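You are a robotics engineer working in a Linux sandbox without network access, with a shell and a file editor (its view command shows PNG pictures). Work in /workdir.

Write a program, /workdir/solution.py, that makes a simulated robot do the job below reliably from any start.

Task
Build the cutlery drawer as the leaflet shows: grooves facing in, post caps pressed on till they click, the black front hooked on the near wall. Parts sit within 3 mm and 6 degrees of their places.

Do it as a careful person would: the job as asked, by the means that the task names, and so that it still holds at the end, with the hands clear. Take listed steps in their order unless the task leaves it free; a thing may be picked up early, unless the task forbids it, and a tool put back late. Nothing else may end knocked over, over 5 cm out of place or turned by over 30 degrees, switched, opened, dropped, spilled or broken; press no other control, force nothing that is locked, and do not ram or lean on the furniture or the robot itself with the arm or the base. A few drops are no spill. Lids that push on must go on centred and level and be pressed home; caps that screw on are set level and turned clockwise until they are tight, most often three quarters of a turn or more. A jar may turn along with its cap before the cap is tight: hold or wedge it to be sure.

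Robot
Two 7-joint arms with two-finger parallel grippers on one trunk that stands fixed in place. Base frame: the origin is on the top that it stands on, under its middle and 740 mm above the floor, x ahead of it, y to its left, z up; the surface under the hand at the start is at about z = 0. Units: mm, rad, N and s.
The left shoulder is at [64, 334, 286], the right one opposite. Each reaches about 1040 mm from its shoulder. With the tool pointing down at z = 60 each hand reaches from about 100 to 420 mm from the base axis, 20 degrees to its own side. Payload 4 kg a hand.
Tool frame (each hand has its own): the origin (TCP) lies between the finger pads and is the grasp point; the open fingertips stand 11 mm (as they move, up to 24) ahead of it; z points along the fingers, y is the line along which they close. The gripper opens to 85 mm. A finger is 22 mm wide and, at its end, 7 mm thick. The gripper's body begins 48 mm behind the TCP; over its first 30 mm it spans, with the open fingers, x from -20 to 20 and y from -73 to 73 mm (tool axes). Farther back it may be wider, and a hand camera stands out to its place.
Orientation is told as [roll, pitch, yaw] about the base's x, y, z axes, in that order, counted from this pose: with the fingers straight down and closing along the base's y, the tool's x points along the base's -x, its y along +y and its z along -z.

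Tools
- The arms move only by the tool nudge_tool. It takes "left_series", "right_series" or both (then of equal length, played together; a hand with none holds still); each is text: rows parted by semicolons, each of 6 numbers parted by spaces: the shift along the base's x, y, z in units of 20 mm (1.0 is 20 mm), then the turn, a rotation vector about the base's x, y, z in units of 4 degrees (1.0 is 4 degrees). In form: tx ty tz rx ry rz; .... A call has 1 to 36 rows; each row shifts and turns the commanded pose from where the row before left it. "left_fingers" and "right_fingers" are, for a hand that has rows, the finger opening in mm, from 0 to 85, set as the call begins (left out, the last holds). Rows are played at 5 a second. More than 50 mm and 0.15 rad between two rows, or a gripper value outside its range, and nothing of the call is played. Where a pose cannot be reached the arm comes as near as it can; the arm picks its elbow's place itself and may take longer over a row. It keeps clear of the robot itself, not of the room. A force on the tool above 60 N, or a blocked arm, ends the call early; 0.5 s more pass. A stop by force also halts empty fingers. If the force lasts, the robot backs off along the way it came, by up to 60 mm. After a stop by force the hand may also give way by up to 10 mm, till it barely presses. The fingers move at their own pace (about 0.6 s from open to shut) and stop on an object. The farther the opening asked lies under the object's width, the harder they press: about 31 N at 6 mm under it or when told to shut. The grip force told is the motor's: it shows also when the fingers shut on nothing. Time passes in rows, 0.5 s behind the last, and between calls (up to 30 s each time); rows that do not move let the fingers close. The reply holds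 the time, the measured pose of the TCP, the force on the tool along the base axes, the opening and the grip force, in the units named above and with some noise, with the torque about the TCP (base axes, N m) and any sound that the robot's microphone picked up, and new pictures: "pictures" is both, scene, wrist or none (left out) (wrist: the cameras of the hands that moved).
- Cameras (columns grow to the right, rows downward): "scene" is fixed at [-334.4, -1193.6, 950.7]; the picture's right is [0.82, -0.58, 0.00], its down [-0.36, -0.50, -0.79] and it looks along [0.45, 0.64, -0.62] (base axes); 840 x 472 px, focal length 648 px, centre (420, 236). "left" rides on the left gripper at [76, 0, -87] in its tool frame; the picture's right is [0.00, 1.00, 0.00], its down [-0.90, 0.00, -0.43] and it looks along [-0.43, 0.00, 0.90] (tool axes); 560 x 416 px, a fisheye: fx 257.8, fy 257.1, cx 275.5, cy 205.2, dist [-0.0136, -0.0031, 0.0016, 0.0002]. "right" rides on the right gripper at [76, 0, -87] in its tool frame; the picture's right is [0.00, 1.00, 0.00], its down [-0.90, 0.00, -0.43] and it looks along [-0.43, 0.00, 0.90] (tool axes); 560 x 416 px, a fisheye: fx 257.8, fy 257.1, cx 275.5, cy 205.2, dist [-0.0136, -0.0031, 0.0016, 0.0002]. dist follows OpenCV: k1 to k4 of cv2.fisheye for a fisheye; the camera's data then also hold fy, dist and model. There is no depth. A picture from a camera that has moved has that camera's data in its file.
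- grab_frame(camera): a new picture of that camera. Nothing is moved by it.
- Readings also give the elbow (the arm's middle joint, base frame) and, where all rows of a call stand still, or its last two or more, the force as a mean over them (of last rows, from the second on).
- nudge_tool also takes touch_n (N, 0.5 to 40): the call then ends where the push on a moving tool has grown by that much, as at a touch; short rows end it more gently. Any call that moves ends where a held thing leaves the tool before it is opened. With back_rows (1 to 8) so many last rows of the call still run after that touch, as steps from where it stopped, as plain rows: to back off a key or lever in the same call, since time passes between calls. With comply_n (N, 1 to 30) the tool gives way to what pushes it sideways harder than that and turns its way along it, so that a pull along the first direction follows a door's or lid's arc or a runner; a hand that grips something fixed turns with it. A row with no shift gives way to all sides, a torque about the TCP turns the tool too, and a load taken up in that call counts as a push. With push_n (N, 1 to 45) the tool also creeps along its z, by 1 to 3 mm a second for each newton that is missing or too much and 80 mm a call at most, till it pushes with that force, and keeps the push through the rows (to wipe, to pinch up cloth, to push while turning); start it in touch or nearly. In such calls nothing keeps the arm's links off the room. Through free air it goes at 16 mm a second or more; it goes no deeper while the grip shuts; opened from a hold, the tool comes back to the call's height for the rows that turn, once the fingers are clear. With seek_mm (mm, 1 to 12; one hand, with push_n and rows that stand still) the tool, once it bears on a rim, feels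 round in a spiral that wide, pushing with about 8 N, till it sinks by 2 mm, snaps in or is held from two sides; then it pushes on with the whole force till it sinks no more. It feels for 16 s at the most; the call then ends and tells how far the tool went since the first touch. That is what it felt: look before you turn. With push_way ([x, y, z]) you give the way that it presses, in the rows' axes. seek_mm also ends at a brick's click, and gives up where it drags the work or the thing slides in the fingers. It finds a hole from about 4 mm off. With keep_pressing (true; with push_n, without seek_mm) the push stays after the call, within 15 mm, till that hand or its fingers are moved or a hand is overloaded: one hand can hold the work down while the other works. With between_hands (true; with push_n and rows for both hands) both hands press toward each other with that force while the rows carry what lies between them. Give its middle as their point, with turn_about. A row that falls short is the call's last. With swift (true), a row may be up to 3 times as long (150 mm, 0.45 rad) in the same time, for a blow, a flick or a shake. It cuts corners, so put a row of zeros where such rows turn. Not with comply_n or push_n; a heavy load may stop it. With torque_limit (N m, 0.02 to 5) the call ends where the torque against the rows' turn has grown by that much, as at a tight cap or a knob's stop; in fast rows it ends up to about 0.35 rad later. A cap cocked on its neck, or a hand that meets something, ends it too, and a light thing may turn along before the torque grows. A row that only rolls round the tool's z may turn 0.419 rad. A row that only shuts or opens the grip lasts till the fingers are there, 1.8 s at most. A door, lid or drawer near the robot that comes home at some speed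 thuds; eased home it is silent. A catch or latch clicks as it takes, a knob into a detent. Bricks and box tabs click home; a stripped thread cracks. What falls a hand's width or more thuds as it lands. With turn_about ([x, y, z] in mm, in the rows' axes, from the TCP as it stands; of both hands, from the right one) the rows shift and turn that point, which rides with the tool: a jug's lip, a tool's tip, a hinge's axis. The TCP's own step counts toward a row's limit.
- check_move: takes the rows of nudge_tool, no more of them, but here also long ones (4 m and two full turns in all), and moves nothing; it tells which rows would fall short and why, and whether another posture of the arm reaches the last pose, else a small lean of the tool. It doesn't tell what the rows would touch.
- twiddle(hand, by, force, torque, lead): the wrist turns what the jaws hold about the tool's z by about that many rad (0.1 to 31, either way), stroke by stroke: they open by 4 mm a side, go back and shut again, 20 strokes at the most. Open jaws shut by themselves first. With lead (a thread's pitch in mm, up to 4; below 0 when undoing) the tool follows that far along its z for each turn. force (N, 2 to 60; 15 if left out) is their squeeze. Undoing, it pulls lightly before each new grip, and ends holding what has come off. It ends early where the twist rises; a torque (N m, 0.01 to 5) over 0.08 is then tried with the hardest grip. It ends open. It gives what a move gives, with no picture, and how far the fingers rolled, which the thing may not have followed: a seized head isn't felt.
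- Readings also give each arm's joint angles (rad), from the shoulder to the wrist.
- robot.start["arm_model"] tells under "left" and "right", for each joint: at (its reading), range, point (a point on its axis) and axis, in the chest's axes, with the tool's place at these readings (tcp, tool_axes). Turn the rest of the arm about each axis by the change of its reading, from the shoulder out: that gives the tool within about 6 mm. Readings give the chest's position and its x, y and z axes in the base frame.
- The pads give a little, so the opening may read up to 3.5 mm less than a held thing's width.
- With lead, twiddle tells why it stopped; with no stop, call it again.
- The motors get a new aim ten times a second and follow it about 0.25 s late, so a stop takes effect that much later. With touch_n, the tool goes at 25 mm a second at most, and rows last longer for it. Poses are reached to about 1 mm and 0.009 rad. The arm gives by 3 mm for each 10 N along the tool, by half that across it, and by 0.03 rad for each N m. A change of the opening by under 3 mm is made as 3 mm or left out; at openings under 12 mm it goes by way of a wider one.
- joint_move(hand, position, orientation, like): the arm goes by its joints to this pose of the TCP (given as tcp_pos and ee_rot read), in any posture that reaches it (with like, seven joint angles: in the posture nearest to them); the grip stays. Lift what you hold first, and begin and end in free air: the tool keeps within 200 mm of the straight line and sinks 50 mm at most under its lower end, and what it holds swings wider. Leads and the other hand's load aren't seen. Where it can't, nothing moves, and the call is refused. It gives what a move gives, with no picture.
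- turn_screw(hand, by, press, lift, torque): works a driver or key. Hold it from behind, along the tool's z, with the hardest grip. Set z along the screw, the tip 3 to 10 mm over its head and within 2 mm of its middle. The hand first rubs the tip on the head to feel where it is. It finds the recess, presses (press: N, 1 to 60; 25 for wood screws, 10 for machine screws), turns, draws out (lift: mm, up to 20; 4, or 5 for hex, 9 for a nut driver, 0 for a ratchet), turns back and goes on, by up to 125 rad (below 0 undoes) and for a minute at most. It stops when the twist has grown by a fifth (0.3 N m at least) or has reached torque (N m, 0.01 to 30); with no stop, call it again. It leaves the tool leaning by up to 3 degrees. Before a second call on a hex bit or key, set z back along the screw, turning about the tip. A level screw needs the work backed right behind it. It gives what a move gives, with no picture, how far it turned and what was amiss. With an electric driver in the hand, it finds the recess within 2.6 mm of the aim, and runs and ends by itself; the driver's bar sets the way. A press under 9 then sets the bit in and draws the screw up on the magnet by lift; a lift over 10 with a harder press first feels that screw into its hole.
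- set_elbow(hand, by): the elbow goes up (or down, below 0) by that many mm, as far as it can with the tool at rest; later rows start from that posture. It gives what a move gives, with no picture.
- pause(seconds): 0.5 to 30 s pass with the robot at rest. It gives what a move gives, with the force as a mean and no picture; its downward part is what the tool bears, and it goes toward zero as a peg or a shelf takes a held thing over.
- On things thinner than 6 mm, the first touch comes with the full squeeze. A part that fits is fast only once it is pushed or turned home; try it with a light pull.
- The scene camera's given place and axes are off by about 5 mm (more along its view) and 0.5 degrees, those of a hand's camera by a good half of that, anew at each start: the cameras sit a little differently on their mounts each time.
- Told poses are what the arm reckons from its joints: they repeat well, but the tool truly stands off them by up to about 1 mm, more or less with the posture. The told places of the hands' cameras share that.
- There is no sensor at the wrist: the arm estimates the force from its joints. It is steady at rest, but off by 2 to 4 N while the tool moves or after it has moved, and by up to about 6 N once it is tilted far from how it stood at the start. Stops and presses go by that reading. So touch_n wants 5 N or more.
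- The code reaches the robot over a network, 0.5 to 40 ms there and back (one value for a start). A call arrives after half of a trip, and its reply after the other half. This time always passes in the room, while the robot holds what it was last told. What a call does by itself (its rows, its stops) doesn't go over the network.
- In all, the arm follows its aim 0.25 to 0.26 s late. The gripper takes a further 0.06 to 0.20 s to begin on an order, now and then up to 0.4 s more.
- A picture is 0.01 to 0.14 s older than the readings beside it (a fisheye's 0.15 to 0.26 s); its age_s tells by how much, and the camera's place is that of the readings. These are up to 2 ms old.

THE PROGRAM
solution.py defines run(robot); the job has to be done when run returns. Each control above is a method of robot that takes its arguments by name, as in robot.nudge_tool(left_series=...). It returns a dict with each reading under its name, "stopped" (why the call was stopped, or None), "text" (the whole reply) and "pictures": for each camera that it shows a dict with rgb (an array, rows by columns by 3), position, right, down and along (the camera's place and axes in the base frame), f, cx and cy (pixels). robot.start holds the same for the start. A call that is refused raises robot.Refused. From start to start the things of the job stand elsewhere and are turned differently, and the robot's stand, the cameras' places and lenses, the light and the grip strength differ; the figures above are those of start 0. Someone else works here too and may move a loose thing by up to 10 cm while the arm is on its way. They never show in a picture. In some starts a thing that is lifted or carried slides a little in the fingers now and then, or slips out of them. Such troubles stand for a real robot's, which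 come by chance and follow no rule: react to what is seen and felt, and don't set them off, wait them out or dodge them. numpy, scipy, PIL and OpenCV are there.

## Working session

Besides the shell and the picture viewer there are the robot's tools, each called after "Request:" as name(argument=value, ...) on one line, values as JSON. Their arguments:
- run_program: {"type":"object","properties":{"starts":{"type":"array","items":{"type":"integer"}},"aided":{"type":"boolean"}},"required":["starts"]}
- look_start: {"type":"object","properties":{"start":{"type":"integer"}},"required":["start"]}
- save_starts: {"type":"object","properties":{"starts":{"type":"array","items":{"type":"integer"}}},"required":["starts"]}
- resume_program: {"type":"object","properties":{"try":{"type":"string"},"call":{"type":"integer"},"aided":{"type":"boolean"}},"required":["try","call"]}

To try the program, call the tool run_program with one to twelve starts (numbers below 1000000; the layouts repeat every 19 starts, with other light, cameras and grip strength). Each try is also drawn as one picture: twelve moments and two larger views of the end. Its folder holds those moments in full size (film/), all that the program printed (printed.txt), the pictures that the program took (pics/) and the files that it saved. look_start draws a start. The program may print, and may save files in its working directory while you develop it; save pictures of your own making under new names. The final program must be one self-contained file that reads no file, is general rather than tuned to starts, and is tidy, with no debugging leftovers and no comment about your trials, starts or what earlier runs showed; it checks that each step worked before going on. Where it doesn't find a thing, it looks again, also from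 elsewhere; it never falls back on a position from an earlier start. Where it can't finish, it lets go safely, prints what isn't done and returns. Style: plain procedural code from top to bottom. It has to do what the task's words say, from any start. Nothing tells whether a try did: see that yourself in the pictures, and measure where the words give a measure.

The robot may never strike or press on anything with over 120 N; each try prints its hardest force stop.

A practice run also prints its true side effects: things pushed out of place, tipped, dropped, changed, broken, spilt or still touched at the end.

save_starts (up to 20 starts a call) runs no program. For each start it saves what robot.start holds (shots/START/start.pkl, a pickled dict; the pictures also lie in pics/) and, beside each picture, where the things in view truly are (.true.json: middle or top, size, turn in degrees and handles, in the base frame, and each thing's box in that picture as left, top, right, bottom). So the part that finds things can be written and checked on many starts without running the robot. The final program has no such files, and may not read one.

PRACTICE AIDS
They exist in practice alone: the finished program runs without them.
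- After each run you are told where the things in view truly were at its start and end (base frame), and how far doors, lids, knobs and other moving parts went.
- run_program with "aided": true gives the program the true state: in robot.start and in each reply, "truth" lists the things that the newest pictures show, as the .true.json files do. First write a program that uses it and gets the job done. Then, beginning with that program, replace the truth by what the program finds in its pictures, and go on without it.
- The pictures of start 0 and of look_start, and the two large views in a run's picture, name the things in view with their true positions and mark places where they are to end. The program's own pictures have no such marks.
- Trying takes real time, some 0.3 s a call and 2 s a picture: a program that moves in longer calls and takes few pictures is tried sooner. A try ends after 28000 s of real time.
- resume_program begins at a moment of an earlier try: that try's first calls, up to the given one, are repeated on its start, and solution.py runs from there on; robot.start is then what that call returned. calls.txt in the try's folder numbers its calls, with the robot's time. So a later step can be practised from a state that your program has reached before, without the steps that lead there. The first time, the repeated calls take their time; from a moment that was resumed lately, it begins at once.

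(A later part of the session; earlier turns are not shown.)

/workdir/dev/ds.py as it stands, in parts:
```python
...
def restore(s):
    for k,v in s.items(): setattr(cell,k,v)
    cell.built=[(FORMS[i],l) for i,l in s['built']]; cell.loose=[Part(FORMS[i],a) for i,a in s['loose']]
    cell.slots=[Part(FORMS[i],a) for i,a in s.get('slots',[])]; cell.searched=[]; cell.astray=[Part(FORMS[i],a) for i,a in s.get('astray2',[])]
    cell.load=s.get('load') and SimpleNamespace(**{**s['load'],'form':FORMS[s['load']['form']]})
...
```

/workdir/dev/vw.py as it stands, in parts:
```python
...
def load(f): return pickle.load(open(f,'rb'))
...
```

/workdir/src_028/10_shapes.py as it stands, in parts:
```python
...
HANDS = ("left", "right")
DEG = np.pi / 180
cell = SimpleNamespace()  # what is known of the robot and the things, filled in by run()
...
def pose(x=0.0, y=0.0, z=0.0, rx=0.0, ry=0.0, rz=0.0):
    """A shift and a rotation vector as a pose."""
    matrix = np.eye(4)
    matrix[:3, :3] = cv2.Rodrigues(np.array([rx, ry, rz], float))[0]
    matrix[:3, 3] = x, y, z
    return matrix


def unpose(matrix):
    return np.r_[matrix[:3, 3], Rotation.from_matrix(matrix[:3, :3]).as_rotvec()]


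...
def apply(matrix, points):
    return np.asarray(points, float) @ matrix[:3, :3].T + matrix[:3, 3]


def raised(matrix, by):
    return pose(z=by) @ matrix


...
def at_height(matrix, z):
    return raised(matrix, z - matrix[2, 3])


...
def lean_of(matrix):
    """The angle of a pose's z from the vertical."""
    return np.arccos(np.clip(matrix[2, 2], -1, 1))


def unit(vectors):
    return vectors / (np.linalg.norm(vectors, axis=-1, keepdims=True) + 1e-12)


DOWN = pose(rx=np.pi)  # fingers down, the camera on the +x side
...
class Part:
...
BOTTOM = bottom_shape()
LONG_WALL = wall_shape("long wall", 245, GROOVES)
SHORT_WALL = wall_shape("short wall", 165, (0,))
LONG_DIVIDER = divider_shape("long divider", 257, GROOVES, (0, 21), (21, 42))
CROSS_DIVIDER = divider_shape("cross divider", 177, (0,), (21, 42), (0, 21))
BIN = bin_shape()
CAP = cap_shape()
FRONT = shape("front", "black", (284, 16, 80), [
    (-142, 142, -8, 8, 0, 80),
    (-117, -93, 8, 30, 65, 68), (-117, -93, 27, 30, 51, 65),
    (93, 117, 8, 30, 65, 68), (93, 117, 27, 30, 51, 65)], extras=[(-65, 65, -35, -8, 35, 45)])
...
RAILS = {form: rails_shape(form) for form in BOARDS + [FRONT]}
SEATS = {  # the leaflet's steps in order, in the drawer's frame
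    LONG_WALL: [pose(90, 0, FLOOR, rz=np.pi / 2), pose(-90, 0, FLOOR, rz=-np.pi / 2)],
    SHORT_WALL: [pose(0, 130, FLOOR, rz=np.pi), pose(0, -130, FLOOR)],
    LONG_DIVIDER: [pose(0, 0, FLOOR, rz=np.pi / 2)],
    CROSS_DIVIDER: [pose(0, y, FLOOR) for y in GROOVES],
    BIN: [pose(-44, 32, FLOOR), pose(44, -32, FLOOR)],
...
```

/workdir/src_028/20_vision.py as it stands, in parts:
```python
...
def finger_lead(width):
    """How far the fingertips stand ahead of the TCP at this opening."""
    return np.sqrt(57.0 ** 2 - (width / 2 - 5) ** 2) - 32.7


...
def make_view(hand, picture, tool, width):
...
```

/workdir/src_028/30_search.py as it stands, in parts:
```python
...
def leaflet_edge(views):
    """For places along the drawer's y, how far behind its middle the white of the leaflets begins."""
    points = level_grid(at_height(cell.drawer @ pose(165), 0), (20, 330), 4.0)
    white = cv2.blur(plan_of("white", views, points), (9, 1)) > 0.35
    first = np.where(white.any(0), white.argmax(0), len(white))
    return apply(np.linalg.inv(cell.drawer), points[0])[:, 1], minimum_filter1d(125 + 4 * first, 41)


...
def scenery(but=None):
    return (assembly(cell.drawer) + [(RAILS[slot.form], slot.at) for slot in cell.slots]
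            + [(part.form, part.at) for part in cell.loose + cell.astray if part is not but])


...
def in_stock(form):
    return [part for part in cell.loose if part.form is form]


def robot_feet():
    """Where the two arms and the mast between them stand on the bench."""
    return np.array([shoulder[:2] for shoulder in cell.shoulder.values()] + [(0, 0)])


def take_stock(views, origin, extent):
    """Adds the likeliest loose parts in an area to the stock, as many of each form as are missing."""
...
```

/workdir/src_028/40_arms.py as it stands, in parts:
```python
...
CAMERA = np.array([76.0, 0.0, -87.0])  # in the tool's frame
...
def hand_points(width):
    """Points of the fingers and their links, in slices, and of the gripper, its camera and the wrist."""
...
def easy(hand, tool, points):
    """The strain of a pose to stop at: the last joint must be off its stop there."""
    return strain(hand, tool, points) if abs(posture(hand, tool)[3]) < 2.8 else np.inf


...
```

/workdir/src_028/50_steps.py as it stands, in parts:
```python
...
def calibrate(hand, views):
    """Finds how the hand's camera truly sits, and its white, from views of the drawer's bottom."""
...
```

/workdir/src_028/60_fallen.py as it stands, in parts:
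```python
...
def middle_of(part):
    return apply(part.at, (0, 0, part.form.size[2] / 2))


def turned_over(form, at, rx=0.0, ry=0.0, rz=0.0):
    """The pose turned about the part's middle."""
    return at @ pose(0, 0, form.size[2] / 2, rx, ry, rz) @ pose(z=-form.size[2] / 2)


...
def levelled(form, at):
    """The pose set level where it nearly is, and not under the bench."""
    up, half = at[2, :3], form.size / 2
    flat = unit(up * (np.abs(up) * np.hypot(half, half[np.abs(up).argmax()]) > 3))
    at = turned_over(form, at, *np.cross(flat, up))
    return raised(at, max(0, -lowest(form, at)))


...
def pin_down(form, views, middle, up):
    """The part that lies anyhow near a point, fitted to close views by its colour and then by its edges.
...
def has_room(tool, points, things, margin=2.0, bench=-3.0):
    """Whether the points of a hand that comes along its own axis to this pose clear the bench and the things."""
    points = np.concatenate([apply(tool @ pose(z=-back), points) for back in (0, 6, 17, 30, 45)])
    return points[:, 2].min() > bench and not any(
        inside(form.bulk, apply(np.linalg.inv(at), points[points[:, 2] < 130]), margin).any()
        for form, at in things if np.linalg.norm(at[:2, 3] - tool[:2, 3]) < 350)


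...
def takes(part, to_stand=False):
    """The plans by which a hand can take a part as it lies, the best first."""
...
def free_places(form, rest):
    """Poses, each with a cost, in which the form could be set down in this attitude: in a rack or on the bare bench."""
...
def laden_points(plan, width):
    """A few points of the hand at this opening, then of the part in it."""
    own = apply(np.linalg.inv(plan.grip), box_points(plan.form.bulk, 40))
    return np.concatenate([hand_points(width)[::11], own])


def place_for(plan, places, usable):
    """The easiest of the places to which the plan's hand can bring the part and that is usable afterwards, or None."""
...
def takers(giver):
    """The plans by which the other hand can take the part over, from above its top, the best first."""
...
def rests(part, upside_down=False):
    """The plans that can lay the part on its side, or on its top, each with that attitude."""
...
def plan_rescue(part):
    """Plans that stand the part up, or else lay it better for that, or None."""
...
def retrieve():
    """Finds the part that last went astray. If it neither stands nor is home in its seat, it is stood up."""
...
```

```bash
cd /workdir/dev; cat > cl.py <<'EOF'
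# views and state from the pictures of a clean run
from ds import *
import json
CAM=np.eye(4); CAM[:3,:3]=np.array([[0,1,0],[-0.9023,0,-0.4311],[-0.4311,0,0.9023]]).T; CAM[:3,3]=CAMERA
def picviews(run):
    out=[]
    for f in sorted(glob.glob(f'/workdir/runs/{run}/pics/*.png')):
        n,h=os.path.basename(f)[:-4].split('_')
        if n=='000': continue
        p=json.load(open(f[:-4]+'.json')); p['rgb']=cv2.imread(f)[...,::-1]
        told=np.eye(4); told[:3]=np.array([p[k] for k in ("right","down","along","position")]).T
        v=make_view(h,p,told@np.linalg.inv(CAM),85); v.n=int(n); v.u8=p['rgb']; out.append(v)
    return out
def resurvey(run,like,count):
    restore(pickle.load(open(f'/workdir/runs/{like}/s00.pkl','rb')))
    cell.mount={h:np.eye(4) for h in HANDS}; cell.loose=[]; cell.slots=[]; cell.built=[]; cell.reading={}
    V=picviews(run); S=V[:count]
    for h in HANDS[::-1]: calibrate(h,[v for v in S if v.hand==h])
    cell.leaflets=leaflet_edge(S); take_stock(S,cell.drawer@pose(-100,-40),(620,1300))
    cell.slots=[p for p in cell.loose if p.form in RAILS]
    for v in V: v.camera=v.told@cell.mount[v.hand]
    return V
EOF
cat > x12.py <<'EOF'
from cl import *
V=resurvey('028_start153','027_start134',15)
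print([(v.n,v.hand[0],*np.round(v.tool[:3,3]).astype(int).tolist()) for v in V])
for p in cell.loose: print(p.form.name,np.round(unpose(p.at),1))
cell.loose=[p for p in cell.loose if p.form not in (SHORT_WALL,LONG_WALL)]
cell.built=[(LONG_WALL,s) for s in SEATS[LONG_WALL]]+[(SHORT_WALL,SEATS[SHORT_WALL][0])]
for k in (0,4,8):
    W=V[len(V)-4-k:len(V)-k]
    part=pin_down(SHORT_WALL,W,np.array([324,-2,20.]),np.array([0,0,1.]))
    if part.at[2,2]<0: part.at=turned_over(SHORT_WALL,part.at,ry=np.pi)
    part=Part(SHORT_WALL,levelled(SHORT_WALL,part.at),part.score)
    print(np.round(part.at,2)); T=list(takes(part)); print(len(T), bool(plan_rescue(part)))
EOF
OMP_NUM_THREADS=1 python x12.py | grep -v "^# fit\|^# colour"
```

```text
[(7, 'r', 341, -249, 401), (13, 'l', 340, 248, 399), (18, 'r', 366, -265, 241), (20, 'r', 256, -115, 241), (24, 'r', 391, 151, 216), (28, 'r', 365, 175, 130), (31, 'r', 391, 200, 216), (41, 'l', 186, 89, 239), (45, 'l', 389, 144, 214), (48, 'l', 366, 168, 129), (55, 'l', 390, 194, 214), (60, 'l', 185, 259, 238), (63, 'l', 275, 494, 239), (66, 'l', 415, 495, 239), (70, 'l', 394, 494, 168), (81, 'l', 445, 517, 248), (84, 'l', 371, 545, 250), (88, 'l', 344, 471, 249), (92, 'l', 371, 443, 249), (94, 'l', 411, 548, 183), (98, 'l', 344, 516, 182), (103, 'l', 344, 483, 182), (105, 'l', 429, 485, 183), (108, 'l', 394, 499, 168), (118, 'l', 492, 173, 163), (120, 'l', 461, 165, 163), (122, 'l', 471, 169, 154), (137, 'l', 410, 193, 199), (139, 'l', 340, 494, 167), (151, 'l', 288, 165, 162), (153, 'l', 319, 173, 162), (155, 'l', 309, 169, 153), (169, 'l', 370, 144, 199), (175, 'l', 318, -75, 156), (188, 'l', 381, 310, 165), (190, 'l', 389, 279, 165), (192, 'l', 385, 289, 156), (205, 'l', 365, 229, 199), (208, 'l', 302, -32, 155), (222, 'r', 361, -9, 251), (225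, 'r', 288, 19, 252), (228, 'r', 260, -54, 252), (232, 'r', 287, -84, 251), (234, 'r', 324, 15, 172), (237, 'r', 272, -16, 172), (242, 'r', 306, -68, 172), (248, 'r', 341, -34, 172), (276, 'r', 361, -9, 252), (280, 'r', 288, 19, 251), (283, 'r', 259, -55, 252), (286, 'r', 288, -82, 250), (288, 'r', 312, 17, 175), (292, 'r', 260, -16, 175), (297, 'r', 293, -67, 175), (302, 'r', 328, -33, 175), (327, 'r', 352, -2, 251), (330, 'r', 279, 26, 251), (333, 'r', 250, -47, 251), (336, 'r', 279, -77, 250), (339, 'r', 334, 38, 166), (342, 'r', 284, 5, 165), (346, 'r', 316, -47, 165), (351, 'r', 355, -12, 165), (353, 'r', 335, 38, 163), (357, 'r', 283, 6, 163), (360, 'r', 314, -45, 164), (365, 'r', 353, -11, 163), (368, 'r', 335, 39, 164), (372, 'r', 283, 7, 164), (377, 'r', 315, -45, 164), (382, 'r', 354, -11, 164), (385, 'r', 335, 39, 164), (389, 'r', 282, 7, 164), (392, 'r', 314, -45, 164), (397, 'r', 353, -10, 163), (399, 'r', 335, 39, 163), (402, 'r', 282, 6, 164), (405, 'r', 314, -45, 164), (410, 'r', 353, -11, 163), (412, 'r', 335, 38, 163), (415, 'r', 282, 7, 163), (418, 'r', 315, -45, 164), (422, 'r', 354, -10, 163), (425, 'r', 334, 38, 164), (428, 'r', 283, 7, 163), (431, 'r', 314, -45, 164), (435, 'r', 354, -11, 163), (437, 'r', 335, 40, 164), (440, 'r', 283, 8, 163), (443, 'r', 315, -44, 163), (449, 'r', 354, -10, 164), (452, 'r', 335, 39, 164), (455, 'r', 283, 6, 164), (460, 'r', 315, -45, 164), (465, 'r', 354, -10, 164)]
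post cap [222.9 168.6  -0.    0.    0.   -0. ]
post cap [161.8 146.4   0.    0.    0.   -0. ]
long wall [394.9 494.4   4.3   0.    0.    1.6]
post cap [218.2 271.1  -0.    0.    0.   -0. ]
long wall [339.9 494.3   4.2   0.    0.    1.6]
post cap [186.4 217.6  -0.    0.    0.   -0. ]
cross divider [ 312.4 -162.6    4.     0.     0.    -0. ]
bin [ 441.8 -243.4    0.3    0.     0.     1.6]
front [264.7 494.7   3.8   0.    0.   -1.6]
short wall [310.1 -32.1   4.    0.    0.   -0. ]
short wall [310.4 -75.4   4.6   0.    0.   -0. ]
cross divider [ 310.8 -206.4    4.1    0.     0.     0. ]
long divider [450.2 494.3   4.    0.    0.    1.6]
cross divider [ 311.3 -118.7    4.     0.     0.    -0. ]
bin [ 274.1 -302.5    0.3    0.     0.     0.8]
# located short wall [324.6  -3.   20.8] [ 0. 71. 19.] 1.21 0.61
[[  1.     0.    -0.   324.65]
 [ -0.     0.33  -0.95  25.35]
 [  0.     0.95   0.33  10.99]
 [  0.     0.     0.     1.  ]]
0 False
# located short wall [324.5  -3.   20.7] [ 0. 71. 19.] 1.21 0.61
[[  1.     0.    -0.   324.57]
 [ -0.     0.33  -0.95  25.4 ]
 [  0.     0.95   0.33  10.9 ]
 [  0.     0.     0.     1.  ]]
0 False
# located short wall [324.7  -2.9  20.7] [ 0. 71. 19.] 1.25 0.6
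[[  1.     0.    -0.   324.75]
 [ -0.     0.33  -0.95  25.5 ]
 [  0.     0.95   0.33  10.88]
 [  0.     0.     0.     1.  ]]
0 False
```

```bash
cd /workdir; python -c "import mujoco" 2>&1; python -c "import pybullet" 2>&1; for d in runs/*/; do f=$d/log.txt; [ -f $f ] || continue; n=$(grep -c "no hand can stand" $f); l=$(grep -c "^# located" $f); [ $n -gt 0 ] && echo "$d stand=$n located=$l $(grep -B3 'no hand can stand' $f | grep -E '^# located' | tail -1) | $(tail -2 $d/printed.txt | tr '\n' ' ' | cut -c1-100)"; done; echo; cat runs/*/log.txt | grep -c "^# LOST"; cat runs/02[0-9]*/log.txt | grep "^# TROUBLE" | sort | uniq -c | sort -rn | cut -c1-170 | head -40
```

```text
Traceback (most recent call last):
  File "<string>", line 1, in <module>
    import pybullet
ModuleNotFoundError: No module named 'pybullet'
runs/017_start52/ stand=2 located=7 # located short wall [746.8 480.5 121.5] [-31. -49.  24.] 0.64 | Not done: the left hand did not get there (it fell short) Not built in: short wall, long divider, cr
runs/017_start53/ stand=11 located=11 # located long wall [262.7 107.7  19.8] [ -7. -83.   0.] 0.87 | Not done: no hand can stand the fallen long wall up Not built in: long wall, long wall, short wall, 
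runs/018_start55/ stand=11 located=11 # located long divider [509.5 497.6   2.6] [ 0. 89.  1.] 1.83 0.59 | Not done: no hand can stand the fallen long divider up 
runs/018_start57/ stand=2 located=17 # located cross divider [ 358.3 -395.2   84.1] [-11. -41.  46.] 0.81 0.37 | time is up 
runs/018_start64/ stand=5 located=11 # located cross divider [ 110.8 -731.5    2.2] [  0. -87.   3.] 1.86 0.63 | time is up 
runs/023_start111/ stand=1 located=18 # located post cap [287.3 318.9  87.7] [ 3. -5. 84.] 1.08 0.61 | Not done: no hand can stand the fallen post cap up Not built in: post cap, post cap, post cap, front
runs/023_start113/ stand=4 located=16 # located post cap [ 248.9 -156.1   94.8] [ 6. -4. 83.] 1.06 0.58 | Not done: no hand can stand the fallen post cap up Not built in: post cap, post cap, front 
runs/024_start107/ stand=1 located=29 # located post cap [484.9  36.5  94.6] [-1.  6. 84.] 0.81 0.58 | The drawer is built. 
runs/027_start141/ stand=7 located=22 # located short wall [ 260.7 -481.6   43.4] [  0. -31.  59.] 0.96 0.58 | Setback: the front is not in the fingers The drawer is built. 

176
     33 # TROUBLE the post cap does not go into its place
     23 # TROUBLE dropped on purpose
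     20 # TROUBLE the cross divider has slid in the fingers
     12 # TROUBLE the left hand did not get there (it fell short)
     11 # TROUBLE the post cap is not in the fingers
      8 # TROUBLE the fingers met something on their way to the fallen post cap
      8 # TROUBLE the cross divider does not go into its place
      7 # TROUBLE no hand can stand the fallen short wall up
      6 # TROUBLE the bin is not in the fingers
      6 # TROUBLE no hand can stand the fallen post cap up
      5 # TROUBLE the post cap is not found where it was lost
      5 # TROUBLE the cross divider is not in the fingers
      4 # TROUBLE the short wall is not in the fingers
      3 # TROUBLE the long wall is not in the fingers
      3 # TROUBLE the long wall does not go into its place
      2 # TROUBLE the short wall has slid in the fingers
      2 # TROUBLE the right hand did not get there (it fell short)
      2 # TROUBLE the left hand did not get there (stopped in row 9 (left hand): the held thing left the tool; the commanded pose is now the measured one)
      2 # TROUBLE the front is not in the fingers
      2 # TROUBLE the fingers met something on their way to the bin
      2 # TROUBLE no hand can take the post cap straight to its place
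      1 # TROUBLE the short wall does not go into its place
      1 # TROUBLE the right hand did not get there (stopped in row 5 (right hand): the held thing left the tool; the commanded pose is now the measured one)
      1 # TROUBLE the right hand did not get there (stopped in row 1 (right hand): the held thing left the tool; the commanded pose is now the measured one)
      1 # TROUBLE the post cap is stuck
      1 # TROUBLE the long wall has slid in the fingers
      1 # TROUBLE the long divider has slid in the fingers
      1 # TROUBLE the left hand did not get there (stopped in row 7 (left hand): the held thing left the tool; the commanded pose is now the measured one)
      1 # TROUBLE the left hand did not get there (stopped in row 5 (left hand): the held thing left the tool; the commanded pose is now the measured one)
      1 # TROUBLE the fingers met something on their way to the post cap
      1 # TROUBLE the fingers met something on their way to the fallen short wall
      1 # TROUBLE the fallen post cap is stuck
```

```bash
cd /workdir; python -c "import mujoco; print(mujoco.__version__)"; for f in runs/02[0-7]*/log.txt; do awk -v f=$f '/^# pre/{pre=$0} /^# !DROP/{d=1} /^# TROUBLE/{t=$0} /^# LOST/{ if(!d) print substr(f,6,14), substr(pre,7,50), "|", $0, "|", substr(t,11,40); d=0}' $f; done | grep -v "go into" | head -60; cat dev/fake.py | head -80
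```

```text
3.10.0
020_start78/lo long wall right [289.54  44.93   3.97   0.     0.  | # LOST [ 378. -142.  139.] | the right hand did not get there (stoppe
020_start79/lo long wall right [289.71  45.13   3.9    0.     0.  | # LOST [291.  48.  46.] | the long wall is not in the fingers
020_start79/lo post cap right [ 161.14 -415.98    0.      0.      | # LOST [ 161. -415.  107.] | the post cap is not in the fingers
020_start81/lo bin left [ 14.83 122.26  -0.24   0.     0.     0.8 | # LOST [ 15. 122. 128.] | the bin is not in the fingers
020_start81/lo bin left [ 415.79 -135.06   -0.22    0.      0.    | # LOST [ 415. -135.  128.] | the bin is not in the fingers
020_start83/lo cross divider right [ 260.37 -612.29    4.01    0. | # LOST [ 261. -612.  126.] | the cross divider is not in the fingers
020_start85/lo bin right [ 459.71 -309.95   -0.08    0.      0.   | # LOST [ 460. -310.  128.] | the bin is not in the fingers
020_start86/lo post cap right [185.3 167.8   0.    0.    0.   -0. | # LOST [186. 167. 108.] | the post cap is not in the fingers
020_start88/lo cross divider left [ 308.02 -205.96    4.      0.  | # LOST [ 308. -206.  120.] | the cross divider is not in the fingers
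020_start88/lo cross divider left [ 309.27 -117.57    3.99    0.  | # LOST [ 310. -118.  126.] | the cross divider is not in the fingers
020_start89/lo short wall left [310.6  -74.51   4.04   0.     0.  | # LOST [310. -75. 135.] | the short wall is not in the fingers
020_start89/lo bin right [ 345.65 -303.72    0.14    0.      0.   | # LOST [ 345. -303.  128.] | the bin is not in the fingers
020_start89/lo bin left [ 248.46 -294.94    0.1    -0.     -0.    | # LOST [347. -64. 135.] | the left hand did not get there (stopped
022_start100/l short wall left [260.01  18.33   4.07   0.     0.  | # LOST [268.  57. 138.] | the left hand did not get there (stopped
022_start90/lo short wall left [310.35 -73.99   4.01   0.     0.  | # LOST [352. 136. 139.] | the left hand did not get there (stopped
022_start90/lo short wall left [310.35 -73.99   4.01   0.     0.  | # LOST [348. 107.  67.] | the short wall is not in the fingers
022_start93/lo short wall left [309.15 -73.57   4.08   0.     0.  | # LOST [360. 168. 138.] | the left hand did not get there (stopped
022_start93/lo post cap right [213.8  229.02   0.01   0.     0.   | # LOST [213. 229. 108.] | the post cap is not in the fingers
022_start95/lo front left [215.48  46.23   3.91  -0.    -0.    -1 | # LOST [215.  46. 144.] | the front is not in the fingers
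023_start103/l post cap left [ 125.71 -232.19    0.      0.       | # LOST [ 430. -153.   82.] | dropped on purpose
023_start104/l post cap right [233.26 280.36   0.01   0.     0.   | # LOST [479.  40.  81.] | dropped on purpose
023_start105/l cross divider left [ 310.2  -118.69    3.99    0.  | # LOST [ 310. -118.  124.] | the cross divider is not in the fingers
023_start105/l post cap left [137.05 141.56  -0.01   0.     0.    | # LOST [481. 299.  81.] | dropped on purpose
023_start106/l post cap left [212.23  64.4    0.01   0.     0.    | # LOST [213.  64. 108.] | the post cap is not in the fingers
023_start106/l post cap right [240.89 231.92   0.     0.     0.   | # LOST [480.  41.  81.] | dropped on purpose
023_start107/l bin right [ 447.82 -282.21   -0.1     0.      0.   | # LOST [ 448. -282.  128.] | the bin is not in the fingers
023_start107/l post cap right [238.18 240.41  -0.     0.     0.   | # LOST [480.  41.  86.] | dropped on purpose
023_start109/l post cap right [247.51 250.86  -0.01   0.     0.   | # LOST [480.  42.  85.] | dropped on purpose
023_start110/l post cap left [ 188.38 -210.03   -0.01    0.       | # LOST [ 250. -151.   88.] | dropped on purpose
023_start111/l post cap right [165.43 184.5    0.     0.     0.   | # LOST [300. 301.  81.] | dropped on purpose
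023_start111/l post cap right [165.43 184.5    0.     0.     0.   | # LOST [290. 315. 111.] | the post cap is not in the fingers
023_start112/l long wall left [396.63 494.79   3.95   0.     0.   | # LOST [481. 171.  98.] | the long wall is not in the fingers
023_start112/l bin right [ 450.58 -291.15   -0.32    0.      0.   | # LOST [ 450. -291.  129.] | the bin is not in the fingers
023_start112/l post cap right [254.55 136.89   0.     0.     0.   | # LOST [300. 299.  89.] | dropped on purpose
023_start113/l long wall left [345.44  43.89   4.03   0.     0.   | # LOST [345.  44. 134.] | the long wall is not in the fingers
023_start113/l post cap left [ 162.99 -265.96    0.      0.       | # LOST [ 251. -151.   86.] | dropped on purpose
023_start114/l post cap left [ 127.8  -199.02    0.01    0.       | # LOST [ 250. -151.   88.] | dropped on purpose
024_start107/l post cap right [238.07 240.75   0.     0.     0.   | # LOST [480.  41.  86.] | dropped on purpose
024_start108/l post cap right [170.04 164.08   0.01   0.     0.   | # LOST [299. 299.  86.] | dropped on purpose
024_start110/l post cap left [ 188.73 -210.49   -0.      0.       | # LOST [ 251. -150.   89.] | dropped on purpose
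024_start111/l post cap right [170.9  245.63   0.01   0.     0.   | # LOST [299.  41.  81.] | dropped on purpose
024_start113/l post cap left [ 162.45 -266.24    0.01    0.       | # LOST [ 250. -150.   85.] | dropped on purpose
024_start115/l post cap right [222.7  169.95   0.01   0.     0.   | # LOST [481.  40.  80.] | dropped on purpose
024_start116/l post cap right [ 187.75 -359.74    0.      0.      | # LOST [ 188. -360.  108.] | the post cap is not in the fingers
024_start116/l post cap left [ 171.81 -301.53    0.01    0.       | # LOST [ 252. -150.   88.] | dropped on purpose
024_start117/l post cap left [ 148.26 -304.25   -0.01    0.       | # LOST [ 434. -150.   81.] | dropped on purpose
024_start118/l post cap right [153.55 131.37  -0.     0.     0.   | # LOST [301. 301.  85.] | dropped on purpose
024_start119/l post cap right [190.98 203.56   0.01   0.     0.   | # LOST [250.  89.  81.] | dropped on purpose
024_start120/l post cap right [225.35 282.31   0.     0.     0.   | # LOST [481.  41.  86.] | dropped on purpose
024_start121/l post cap right [ 144.98 -170.06   -0.02    0.      | # LOST [ 430. -408.   81.] | dropped on purpose
027_start135/l cross divider right [ 259.98 -612.82    3.99    0. | # LOST [ 260. -613.  120.] | the cross divider is not in the fingers
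027_start136/l post cap left [ 146.27 -303.62    0.01    0.       | # LOST [ 146. -304.  108.] | the post cap is not in the fingers
027_start138/l post cap right [192.19 203.99   0.01   0.     0.   | # LOST [192. 204. 108.] | the post cap is not in the fingers
027_start140/l post cap left [ 161.73 -230.9     0.01    0.       | # LOST [ 162. -230.  107.] | the post cap is not in the fingers
027_start141/l short wall right [ 259.49 -523.3     4.07    0.    | # LOST [ 260. -524.  134.] | the short wall is not in the fingers
027_start141/l short wall right [ 262.47 -477.89    4.02   -0.    | # LOST [ 271. -473.  139.] | the right hand did not get there (stoppe
027_start141/l post cap right [ 141.39 -183.84    0.01    0.      | # LOST [ 142. -183.  108.] | the post cap is not in the fingers
027_start141/l front left [215.25  45.42   3.91  -0.    -0.    -1 | # LOST [216.  45. 124.] | the front is not in the fingers
027_start142/l short wall left [304.44 -72.96   3.99   0.     0.  | # LOST [304. -73. 134.] | the short wall is not in the fingers
027_start144/l post cap right [241.03 232.39  -0.01   0.     0.   | # LOST [241. 232. 109.] | the post cap is not in the fingers
# kinematic stub: checks planning and routes on all layouts
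exec(open('/workdir/dev/ds.py').read())
import json
def trace(*a):
    if a[0]=='TROUBLE': OUT.append('!!%s'%a[1])
def layout(k):
    th={}
    for f in glob.glob(f'/workdir/shots/{k}/pics/*.true.json'):
        for t in json.load(open(f))['things']: th[t['name'],tuple(t['centre'])]=t
    for run in RUNS:
        if run.endswith('start%d'%k):
            for t in truth(run)['things']:
                if not any(n==t['name'] and np.linalg.norm(np.subtract(c,t['centre']))<110*(n in('long drawer wall',))*0+5 for n,c in th) and t['name'] in('post cap','drawer bin'): th[t['name'],tuple(t['centre'])]=t
    D=(340,-280) if k in (0,2,3,7,8,15,18) else (340,220) if k==5 else (390,170)
    things=[(FORM[t['name']],true_pose(t)) for t in th.values() if t['name'] in FORM and t['name'] in('post cap','drawer bin')]
    P=pose(*D)
    things+=[(LONG_WALL,P@pose(x,325,4,rz=np.pi/2)) for x in(-50,5)]+[(LONG_DIVIDER,P@pose(60,325,4,rz=np.pi/2)),(FRONT,P@pose(-131.5,325,4,rz=-np.pi/2))]
    things+=[(SHORT_WALL,P@pose(-80,y,4)) for y in(-200,-244)]+[(CROSS_DIVIDER,P@pose(-80,y,4)) for y in(-288,-332,-376)]
    return P,things
class Fake:
    Refused=RuntimeError
    def __init__(s,k):
        s.start=pickle.load(open(f'/workdir/shots/{k}/start.pkl','rb')); s.r={a:b for a,b in s.start.items() if a!='pictures'}; s.rows=0
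    def set_elbow(s,hand,by): s.r[hand+'_elbow']=posture(hand,measured(hand))[0]; return {**s.r,'stopped':None}
    def nudge_tool(s,**o):
        for h in HANDS:
            if h+'_series' not in o: continue
            T=measured(h); j=s.r[h+'_joint angles'][6]*cell.twist_sign[h]; tw=posture(h,T)[3]
            j=tw+2*np.pi*np.round((j-tw)/2/np.pi)
            for row in o[h+'_series'].split(';'):
                v=np.array(row.split(),float); s.rows+=1
                assert np.linalg.norm(v[:3])*20<=50 and np.linalg.norm(v[3:])*4*DEG<=0.15,row
                T[:3,3]+=v[:3]*20; T[:3,:3]=pose(0,0,0,*(v[3:]*4*DEG))[:3,:3]@T[:3,:3]
                t2=posture(h,T)[3]; j+=wrap(t2-tw); tw=t2
                if abs(j)>3.03: OUT.append('!!twist%.2f'%j)
            s.r[h+'_tcp_pos']=T[:3,3]; s.r[h+'_ee_rot']=Rotation.from_matrix(T[:3,:3]@np.diag([-1,1,-1])).as_euler('xyz')
            s.r[h+'_elbow']=posture(h,T)[0]; s.r[h+'_joint angles']=[0]*6+[j*cell.twist_sign[h]]; s.rows+=2.5
            if h+'_fingers' in o:
                w=o[h+'_fingers']; s.r[h+'_width']=max(w,PLAN[0].width) if PLAN else w
        return {**s.r,'stopped':None,'text':'snap','pictures':{}}
PLAN=[]; OUT=[]
_pick=pick_up
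def pick_up(load):
    PLAN[:]=[load]; g=load.grip
    OUT.append('%s%s%d'%(load.hand[0],'p' if load.width<3 else '',round(np.arccos(-g[2,2])/DEG))); _pick(load)
def look(hand): return SimpleNamespace(hand=hand,tool=measured(hand))
def find_near(part,view): return True
def sight_load(load,views): pass
def feel_height(load,goal): pass
def sight_drawer(view,others): return assembly(cell.drawer)
def seen_seated(view,form,seat): return True
def spot_drawer(view): return 1,WORLD[0]
def calibrate(hand,views): cell.drawer_for[hand]=cell.drawer
def leaflet_edge(views): return LEAF
def take_stock(views,origin,extent): cell.loose=[Part(f,a) for f,a in WORLD[1]] if not cell.built else cell.loose
LEAF=([0],[125])
def simulate(k,world=None):
    global WORLD
    WORLD=list(world or layout(k)); OUT.clear(); PLAN.clear()
    things=WORLD[1]
    for f,n,xy in((CAP,4,[(-170,-60),(-170,0),(-170,60),(-170,110)]),(BIN,2,[(50,-300),(50,-400)])):
        for p in xy[sum(g is f for g,_ in things):]: things.append((f,WORLD[0]@pose(*p))); OUT.append('+')
    r=Fake(k); t0=time.time(); run(r); print(k,' '.join(OUT),'| t %d cpu %d'%(r.rows/5,time.time()-t0),flush=True)
if __name__=='__main__':
    for k in map(int,sys.argv[1:]): simulate(k)
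```

```bash
cd /workdir/dev; cat > mc.py <<'EOF'
# own physics model of the bench: drops parts and asks the planner what it would do
from ds import *
import ds, mujoco, time
NS=ds.__dict__
BASE={0:'027_start145'}
STATES={}
for f in sorted(glob.glob('/workdir/runs/027_start*/s00.pkl')): STATES[f.split('/')[-2]]=f
def q(T): x,y,z,w=Rotation.from_matrix(T[:3,:3]).as_quat(); return 'pos="%g %g %g" quat="%g %g %g %g"'%(*(T[:3,3]/1000),w,x,y,z)
def boxg(b,extra=''):
    b=np.array(b,float)/1000; return '<geom type="box" pos="%g %g %g" size="%g %g %g" %s/>'%(*((b[0::2]+b[1::2])/2),*np.maximum((b[1::2]-b[0::2])/2,1e-4),extra)
def geoms(form):
    if form is CAP: return '<geom type="cylinder" pos="0 0 0.0075" size="0.012 0.0075" density="900"/>'
    return ''.join(boxg(b) for b in form.bulk)
def racks(D):
    out=[]
    for x in (-130,-30):
        out.append((x-10,x+10,-401,-175,0,4)); cuts=[(-376,3.7),(-332,3.7),(-288,3.7),(-244,5.7),(-200,5.7)]
        ends=[-401]+[c+s*w for c,w in cuts for s in(-1,1)]+[-175]
        out+=[(x-10,x+10,a,b,4,14) for a,b in zip(ends[::2],ends[1::2])]
    for y in (285,365):
        out.append((-163,85,y-10,y+10,0,4)); cuts=[(-125.3,8.7),(-50,5.7),(5,5.7),(60,3.7)]
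        ends=[-163]+[c+s*w for c,w in cuts for s in(-1,1)]+[85]
        out+=[(a,b,y-10,y+10,4,14) for a,b in zip(ends[::2],ends[1::2])]
    return '<body %s>%s</body>'%(q(D),''.join(boxg(b) for b in out))
class World:
    def __init__(s,parts,mu=0.6):
        D=at_height(cell.drawer,0); s.parts=parts
        x='<mujoco><option timestep="0.001" cone="elliptic"/><default><geom density="600" friction="%g 0.005 0.0001" solref="0.005 0.8"/></default><worldbody><geom type="plane" size="3 3 1"/>'%mu
        x+=racks(D)+'<body %s>%s</body>'%(q(D),geoms(BOTTOM))
        for f,l in cell.built: x+='<body %s>%s</body>'%(q(D@l),geoms(f))
        ys,xs=cell.leaflets
        for y0,y1,xx in zip(ys[::10],ys[10::10],xs[5::10]): x+='<body %s>%s</body>'%(q(D),boxg((xx+6,xx+12,y0,y1,0,200)))
        for p in robot_feet(): x+='<geom type="cylinder" pos="%g %g 0.1" size="0.045 0.1"/>'%tuple(p/1000)
        for p in parts: x+='<body %s><freejoint/>%s</body>'%(q(p.at),geoms(p.form))
        x+='<body name="hand" mocap="true" pos="0 0 2"><geom name="finger" type="box" size="0.011 0.007 0.02" pos="0 0 -0.02" friction="0.9"/></body>'
        s.m=mujoco.MjModel.from_xml_string(x+'</worldbody></mujoco>'); s.d=mujoco.MjData(s.m)
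    def run(s,t):
        mujoco.mj_step(s.m,s.d,int(t*1000))
    def pose(s,k):
        v=s.d.qpos[7*k:7*k+7]; T=pose(*(v[:3]*1000)); T[:3,:3]=Rotation.from_quat(np.r_[v[4:],v[3]]).as_matrix(); return T
ORDER=[(f,s) for f in SEATS for s in SEATS[f]]
def setup(seed,steps=range(15)):
    rng=np.random.default_rng(seed)
    run=sorted(STATES)[rng.integers(len(STATES))]
    restore(pickle.load(open(STATES[run],'rb'))); cell.reading={}; cell.shunned=[]; cell.astray=[]; cell.load=None
    D=at_height(cell.drawer,0); n=int(rng.choice(list(steps)))
    # parts at their nominal slots
    nominal=[(LONG_WALL,pose(x,325,4,rz=np.pi/2)) for x in(-50,5)]+[(LONG_DIVIDER,pose(60,325,4,rz=np.pi/2)),(FRONT,pose(-125.3,325,4,rz=-np.pi/2))]
    nominal+=[(SHORT_WALL,pose(-80,y,4)) for y in(-200,-244)]+[(CROSS_DIVIDER,pose(-80,y,4)) for y in(-288,-332,-376)]
    cell.slots=[Part(f,D@a) for f,a in nominal]
    cell.loose=[Part(f,D@a) for f,a in nominal]+[Part(p.form,at_height(p.at,0)) for p in cell.loose if p.form in(BIN,CAP)]
    cell.built=[]
    for f,seat in ORDER[:n]:
        c=in_stock(f); cell.loose.remove(c[rng.integers(len(c))]); cell.built.append((f,seat))
    f,seat=ORDER[n]; c=in_stock(f); part=c[rng.integers(len(c))]; cell.loose.remove(part)
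    lift=rng.random()<0.65
    if lift:
        at=raised(part.at,rng.uniform(45,100)); vel=np.array([0,0,0.1])
    else:
        way=(D@seat)[:3,3]-part.at[:3,3]; way[2]=0; t=rng.uniform(0.05,0.9)
        at=at_height(pose(*way*t)@part.at@pose(rz=t*rng.choice([0,0,np.pi,-np.pi])*(1 if f is not BIN else rng.random())),108); vel=unit(way)*0.2
    at=turned_over(f,at,*rng.normal(0,(0.04,0.08,0.03)))@pose(*rng.normal(0,1.5,3))
    W=World([Part(f,at)]+cell.loose,rng.uniform(0.4,0.8))
    W.d.qvel[:3]=vel+rng.normal(0,0.02,3); W.d.qvel[3:6]=rng.normal(0,0.7,3)
    W.run(2.0)
    moved=[p for k,p in enumerate(cell.loose) if np.abs(W.pose(k+1)-p.at)[:3,3].max()>6 or lean_of(W.pose(k+1))>8*DEG]
    return W,f,n,lift,moved
def found(form,at):
    if form.cuts and at[2,2]<0: at=turned_over(form,at,ry=np.pi)
    return Part(form,levelled(form,at),1.1)
class Done(Exception): pass
def describe(part):
    return '%s %s up %s'%(part.form.name,np.round(apply(np.linalg.inv(cell.drawer),middle_of(part))).astype(int),np.round(np.arcsin(part.at[2,:3].clip(-1,1))/DEG).astype(int))
def outcome(part):
    """What retrieve() would do, with clearing moves carried out in the model only."""
    log=[]
    def lift(plan): log.append(plan); raise Done()
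    NS['lift_fallen']=lift; NS['locate']=lambda lost: lost; NS['cap_is_home']=lambda seat: False; NS['trace']=lambda *a: None
    steps=''
    for _ in range(5):
        cell.astray=[part]
        try: retrieve(); return steps+'stands'
        except Trouble: return steps+'DEAD'
        except Done:
            plan=log[-1]
            if plan.part is part: return steps+'rescue'
            plan.part.at=plan.target; steps+='clear+'
    return steps+'LOOP'
if __name__=='__main__':
    for seed in range(int(sys.argv[1]),int(sys.argv[2])):
        t=time.time(); W,f,n,lift,moved=setup(seed); part=found(f,W.pose(0))
        d=describe(part)
        print(seed,n,'lift' if lift else 'carry',outcome(part),d,'moved',[p.form.name for p in moved],'%.0fs'%(time.time()-t),flush=True)
EOF
OMP_NUM_THREADS=1 timeout 200 python mc.py 0 30
```

```text
0 9 carry rescue bin [ 32 -83  78] up [28  0 62] moved [] 4s
1 7 carry rescue cross divider [ -41 -221   17] up [  3 -87   0] moved [] 2s
2 3 carry rescue short wall [ -53 -173   19] up [  0 -83   7] moved [] 2s
3 1 carry rescue long wall [-53 123  42] up [ 0  0 90] moved [] 2s
4 14 lift rescue front [-202  331   30] up [  0  52 -38] moved [] 4s
5 12 lift stands post cap [-228   -8    7] up [ 0  0 90] moved [] 1s
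6 8 carry rescue bin [ -9 -73  82] up [ 0  0 90] moved [] 1s
7 9 lift stands bin [  54 -456   28] up [ 0  0 90] moved [] 0s
8 4 lift stands long divider [ 60 329  25] up [ 0  0 90] moved [] 0s
9 13 carry rescue post cap [-237 -278   12] up [37 53  0] moved [] 10s
10 14 lift rescue front [-111  324   48] up [  0 -23  67] moved [] 0s
11 1 lift rescue long wall [-51 328  44] up [ 0  0 90] moved [] 1s
12 3 lift rescue short wall [ -69 -199   39] up [-6  0 84] moved [] 1s
13 12 carry stands post cap [-118   56    8] up [ 0  0 90] moved [] 2s
14 12 lift stands post cap [-152  -80    7] up [ 0  0 90] moved [] 0s
15 10 lift stands post cap [-202    7    7] up [ 0  0 90] moved [] 1s
16 8 lift stands bin [  78 -213   28] up [ 0  0 90] moved [] 0s
17 12 lift stands post cap [-202 -114    7] up [ 0  0 90] moved [] 1s
18 5 lift clear+DEAD cross divider [ -80 -407   14] up [  0  58 -32] moved [] 7s
19 6 lift rescue cross divider [ -82 -313   17] up [ 0 90  0] moved [] 1s
20 4 lift stands long divider [ 60 324  26] up [ 0  0 90] moved [] 0s
21 11 carry DEAD post cap [-24 -43  24] up [-63  27   0] moved [] 12s
22 5 carry DEAD cross divider [ -29 -185   17] up [  0 -90   0] moved [] 6s
23 10 carry DEAD post cap [ 58 110  19] up [ 0  0 90] moved [] 17s
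24 4 lift DEAD long divider [ 90 324  14] up [  0  56 -34] moved [] 2s
25 2 lift rescue short wall [ -86 -174   19] up [  0 -90   0] moved [] 1s
26 7 carry rescue cross divider [-5 -8 63] up [-11 -79   0] moved [] 1s
27 10 carry DEAD post cap [29 94 19] up [ 0  0 90] moved [] 22s
28 12 lift stands post cap [-192   94    7] up [ 0  0 90] moved [] 1s
29 0 lift stands long wall [  4 323  34] up [ 0  0 90] moved [] 0s
```

```bash
cd /workdir/dev; (OMP_NUM_THREADS=1 timeout 560 python mc.py 30 200 > mc_a.txt 2>&1 &  OMP_NUM_THREADS=1 timeout 560 python mc.py 200 370 > mc_b.txt 2>&1; wait); cat mc_a.txt mc_b.txt | awk '{k=$3" "$5" "$4; c[k]++} END{for(k in c) print k, c[k]}' | sort; cat mc_a.txt mc_b.txt | grep -E "DEAD|LOOP" | sort -k5,5 -k3,3
```

```text
carry bin rescue 9
carry bin stands 2
carry cross clear+DEAD 1
carry cross rescue 22
carry front DEAD 2
carry front rescue 8
carry front stands 2
carry long clear+rescue 1
carry long rescue 17
carry post DEAD 8
carry post clear+DEAD 2
carry post clear+clear+DEAD 1
carry post rescue 6
carry post stands 7
carry short rescue 16
lift bin stands 45
lift cross clear+rescue 5
lift cross rescue 15
lift cross stands 11
lift front rescue 15
lift front stands 2
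lift long clear+clear+rescue 2
lift long clear+rescue 8
lift long rescue 16
lift long stands 6
lift post stands 71
lift short clear+DEAD 1
lift short clear+rescue 1
lift short rescue 11
lift short stands 6
143 6 carry clear+DEAD cross divider [-26 -94  63] up [-12 -78   0] moved [] 10s
101 14 carry DEAD front [-193   42   31] up [  0  52 -38] moved [] 3s
82 14 carry DEAD front [-217  234   40] up [  0   0 -90] moved [] 122s
104 12 carry clear+DEAD post cap [-95 132  87] up [ 0  0 90] moved [] 27s
124 11 carry clear+DEAD post cap [-86  12  80] up [ 0  0 90] moved [] 33s
125 12 carry clear+clear+DEAD post cap [-90 130  88] up [ 0  0 90] moved [] 40s
166 10 carry DEAD post cap [-35  94  19] up [  0   0 -90] moved [] 17s
198 11 carry DEAD post cap [-62 -28  20] up [  0   0 -90] moved [] 16s
203 11 carry DEAD post cap [-19 -97  19] up [  0   0 -90] moved [] 26s
216 13 carry DEAD post cap [-138 -130    8] up [  0   0 -90] moved [] 305s
293 10 carry DEAD post cap [68 92 24] up [54 36  0] moved [] 10s
300 10 carry DEAD post cap [ 40 109  19] up [ 0  0 90] moved [] 22s
40 10 carry DEAD post cap [52 81 20] up [ 0  0 90] moved [] 27s
42 11 carry DEAD post cap [ 25 -99  19] up [ 0  0 90] moved [] 20s
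253 3 lift clear+DEAD short wall [ -74 -174   18] up [  0 -82   8] moved [] 3s
```

```bash
cd /workdir/dev; cat > x13.py <<'EOF'
from mc import *
NS['trace']=lambda *a: None
for seed in map(int,sys.argv[1:]):
    W,f,n,lift,moved=setup(seed); part=found(f,W.pose(0))
    print('==',seed,describe(part),'drawer',np.round(cell.drawer[:2,3]))
    t=time.time(); T=list(itertools.islice(takes(part),40)); print('  takes',len(T),[(p.hand[0],p.width,round(p.cost,1),int(lean_of(part.at@p.grip@DOWN)/DEG)) for p in T[:6]],'%.0fs'%(time.time()-t))
    t=time.time(); S=list(itertools.islice(takes(part,True),6)); print('  to_stand',len(S),'%.0fs'%(time.time()-t))
    pl=free_places(f,np.eye(4)); print('  places',len(pl))
    for p in S[:2]:
        hull=laden_points(p,p.wide); c=[easy(p.hand,at@p.grip,hull) for _,at in pl]; print('   easy',np.isfinite(c).sum(), 'place', place_for(p,pl,lambda x:True) is not None, place_for(p,pl,can_be_fitted) is not None)
    if f is not CAP: print('  takers',[len(list(takers(g))) for g in T[:12]])
    print('  rests',len(list(itertools.islice(rests(part),8))),len(list(itertools.islice(rests(part,True),8))),flush=True)
EOF
(OMP_NUM_THREADS=1 timeout 400 python x13.py 104 124 216 143 18 24 > o1.txt 2>&1 & OMP_NUM_THREADS=1 timeout 400 python x13.py 101 82 253 22 125 > o2.txt 2>&1; wait); cat o1.txt o2.txt
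```

```text
== 104 post cap [-95 132  87] up [ 0  0 90] drawer [388. 170.]
  takes 40 [('l', np.float64(24.0), np.float64(0.2), 14), ('l', np.float64(24.0), np.float64(0.5), 14), ('l', np.float64(24.0), np.float64(0.5), 14), ('l', np.float64(24.0), np.float64(0.6), 0), ('l', np.float64(24.0), np.float64(0.6), 0), ('l', np.float64(24.0), np.float64(0.7), 0)] 5s
  to_stand 6 1s
  places 860
   easy 400 place False False
   easy 378 place False False
  rests 4 0
== 124 post cap [-86  12  80] up [ 0  0 90] drawer [390. 169.]
  takes 40 [('l', np.float64(24.0), np.float64(0.1), 0), ('r', np.float64(24.0), np.float64(0.1), 0), ('l', np.float64(24.0), np.float64(0.1), 0), ('r', np.float64(24.0), np.float64(0.3), 15), ('l', np.float64(24.0), np.float64(0.3), 15), ('r', np.float64(24.0), np.float64(0.3), 15)] 2s
  to_stand 6 1s
  places 816
   easy 378 place False False
   easy 238 place False False
  rests 2 0
== 216 post cap [-138 -130    8] up [  0   0 -90] drawer [390. 169.]
  takes 40 [('l', np.float64(24.0), np.float64(0.9), 0), ('r', np.float64(24.0), np.float64(0.9), 0), ('l', np.float64(24.0), np.float64(0.9), 0), ('r', np.float64(24.0), np.float64(0.9), 0), ('r', np.float64(24.0), np.float64(0.9), 0), ('l', np.float64(24.0), np.float64(0.9), 0)] 2s
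  to_stand 0 0s
  places 860
  rests 0 8
== 143 cross divider [-26 -94  63] up [-12 -78   0] drawer [390. 169.]
  takes 0 [] 2s
  to_stand 0 0s
  places 150
  takers []
  rests 0 0
== 18 cross divider [ -80 -407   14] up [  0  58 -32] drawer [390. 169.]
  takes 0 [] 1s
  to_stand 0 0s
  places 142
  takers []
  rests 0 0
== 24 long divider [ 90 324  14] up [  0  56 -34] drawer [341. 220.]
  takes 0 [] 2s
  to_stand 0 0s
  places 78
  takers []
  rests 0 0
== 101 front [-193   42   31] up [  0  52 -38] drawer [390. 171.]
  takes 0 [] 2s
  to_stand 0 0s
  places 115
  takers []
  rests 0 0
== 82 front [-217  234   40] up [  0   0 -90] drawer [388. 170.]
  takes 8 [('l', np.float64(16.0), np.float64(3.3), 29), ('l', np.float64(16.0), np.float64(4.1), 29), ('l', np.float64(16.0), np.float64(4.7), 29), ('l', np.float64(16.0), np.float64(4.8), 14), ('l', np.float64(16.0), np.float64(5.1), 29), ('l', np.float64(16.0), np.float64(5.1), 14)] 0s
  to_stand 0 0s
  places 115
  takers [0, 0, 0, 0, 0, 0, 0, 26]
  rests 0 8
== 253 short wall [ -74 -174   18] up [  0 -82   8] drawer [ 340. -281.]
  takes 0 [] 1s
  to_stand 0 0s
  places 133
  takers []
  rests 0 0
== 22 cross divider [ -29 -185   17] up [  0 -90   0] drawer [390. 170.]
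  takes 0 [] 3s
  to_stand 0 0s
  places 136
  takers []
  rests 0 0
== 125 post cap [-90 130  88] up [ 0  0 90] drawer [390. 169.]
  takes 40 [('l', np.float64(24.0), np.float64(0.2), 15), ('l', np.float64(24.0), np.float64(0.2), 15), ('l', np.float64(24.0), np.float64(0.2), 15), ('l', np.float64(24.0), np.float64(0.3), 15), ('r', np.float64(24.0), np.float64(0.3), 14), ('l', np.float64(24.0), np.float64(0.4), 0)] 5s
  to_stand 6 1s
  places 860
   easy 379 place False False
   easy 398 place False False
  rests 0 0
```

```bash
cd /workdir/dev; cat > x14.py <<'EOF'
from mc import *
NS['trace']=lambda *a: None
W,f,n,lift,moved=setup(216)
if sys.argv[1]=='a':
  for xy in ((-200,-60),(-150,-250),(30,-300)):
    part=found(CAP,cell.drawer@pose(*xy,7.5,rx=np.pi)@pose(z=-7.5)); t=time.time()
    T=list(takes(part)); print(xy,len(T),'first 45deg at',[k for k,p in enumerate(T) if lean_of(part.at@p.grip@DOWN)>40*DEG][:1],len(list(rests(part))),'%.0fs'%(time.time()-t),flush=True)
else:
  things=scenery()
  for spare,margin in ((18,2),(8,2),(8,1),(6,1),(8,0)):
    print('spare',spare,'margin',margin)
    P=hand_points(24+spare)
    for y in (-32,-96):
      row=''
      for x in range(16,74,2):
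        at=cell.drawer@pose(-x,y,12)
        ok=[d for d in (8.5,5,4) if any(has_room(at@pose(z=15-d,rz=t*DEG)@DOWN@pose(z=-finger_lead(24)),P,things,margin) for t in range(0,180,15))]
        row+='%d:%s '%(x,max(ok)) if ok else ''
      print('  ',y,row,flush=True)
EOF
(OMP_NUM_THREADS=1 timeout 400 python x14.py a > o1.txt 2>&1 & OMP_NUM_THREADS=1 timeout 400 python x14.py b > o2.txt 2>&1; wait); cat o1.txt o2.txt; python - <<'EOF'
import sys; sys.path.insert(0,'/workdir/dev')
from ds import *
for w in (0,24,32): print(w,finger_lead(w))
EOF
```

```text
(-200, -60) 575 first 45deg at [487] 0 26s
(-150, -250) 24 first 45deg at [] 0 19s
(30, -300) 1198 first 45deg at [1096] 0 29s
spare 18 margin 2
   -32 
   -96 
spare 8 margin 2
   -32 
   -96 
spare 8 margin 1
   -32 16:4 18:4 20:4 22:4 24:4 26:4 28:4 30:4 32:4 34:4 36:4 38:4 40:4 42:4 44:4 46:4 48:4 50:4 52:4 54:4 56:4 58:4 60:4 62:4 
   -96 32:8.5 34:8.5 
spare 6 margin 1
   -32 16:4 18:4 20:4 22:5 24:4 26:4 28:4 30:5 32:5 34:5 36:5 38:5 40:5 42:5 44:5 46:5 48:5 50:5 52:5 54:5 56:5 58:5 60:4 62:4 64:4 
   -96 32:5 34:5 
spare 8 margin 0
   -32 16:8.5 18:5 20:5 22:8.5 24:8.5 26:5 28:8.5 30:8.5 32:8.5 34:8.5 36:8.5 38:8.5 40:8.5 42:8.5 44:8.5 46:8.5 48:8.5 50:8.5 52:8.5 54:8.5 56:8.5 58:8.5 60:8.5 62:5 64:8.5 
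   -96 32:8.5 34:8.5 
0 24.080278266313556
24 23.8685424949238
32 23.22852581643825
```

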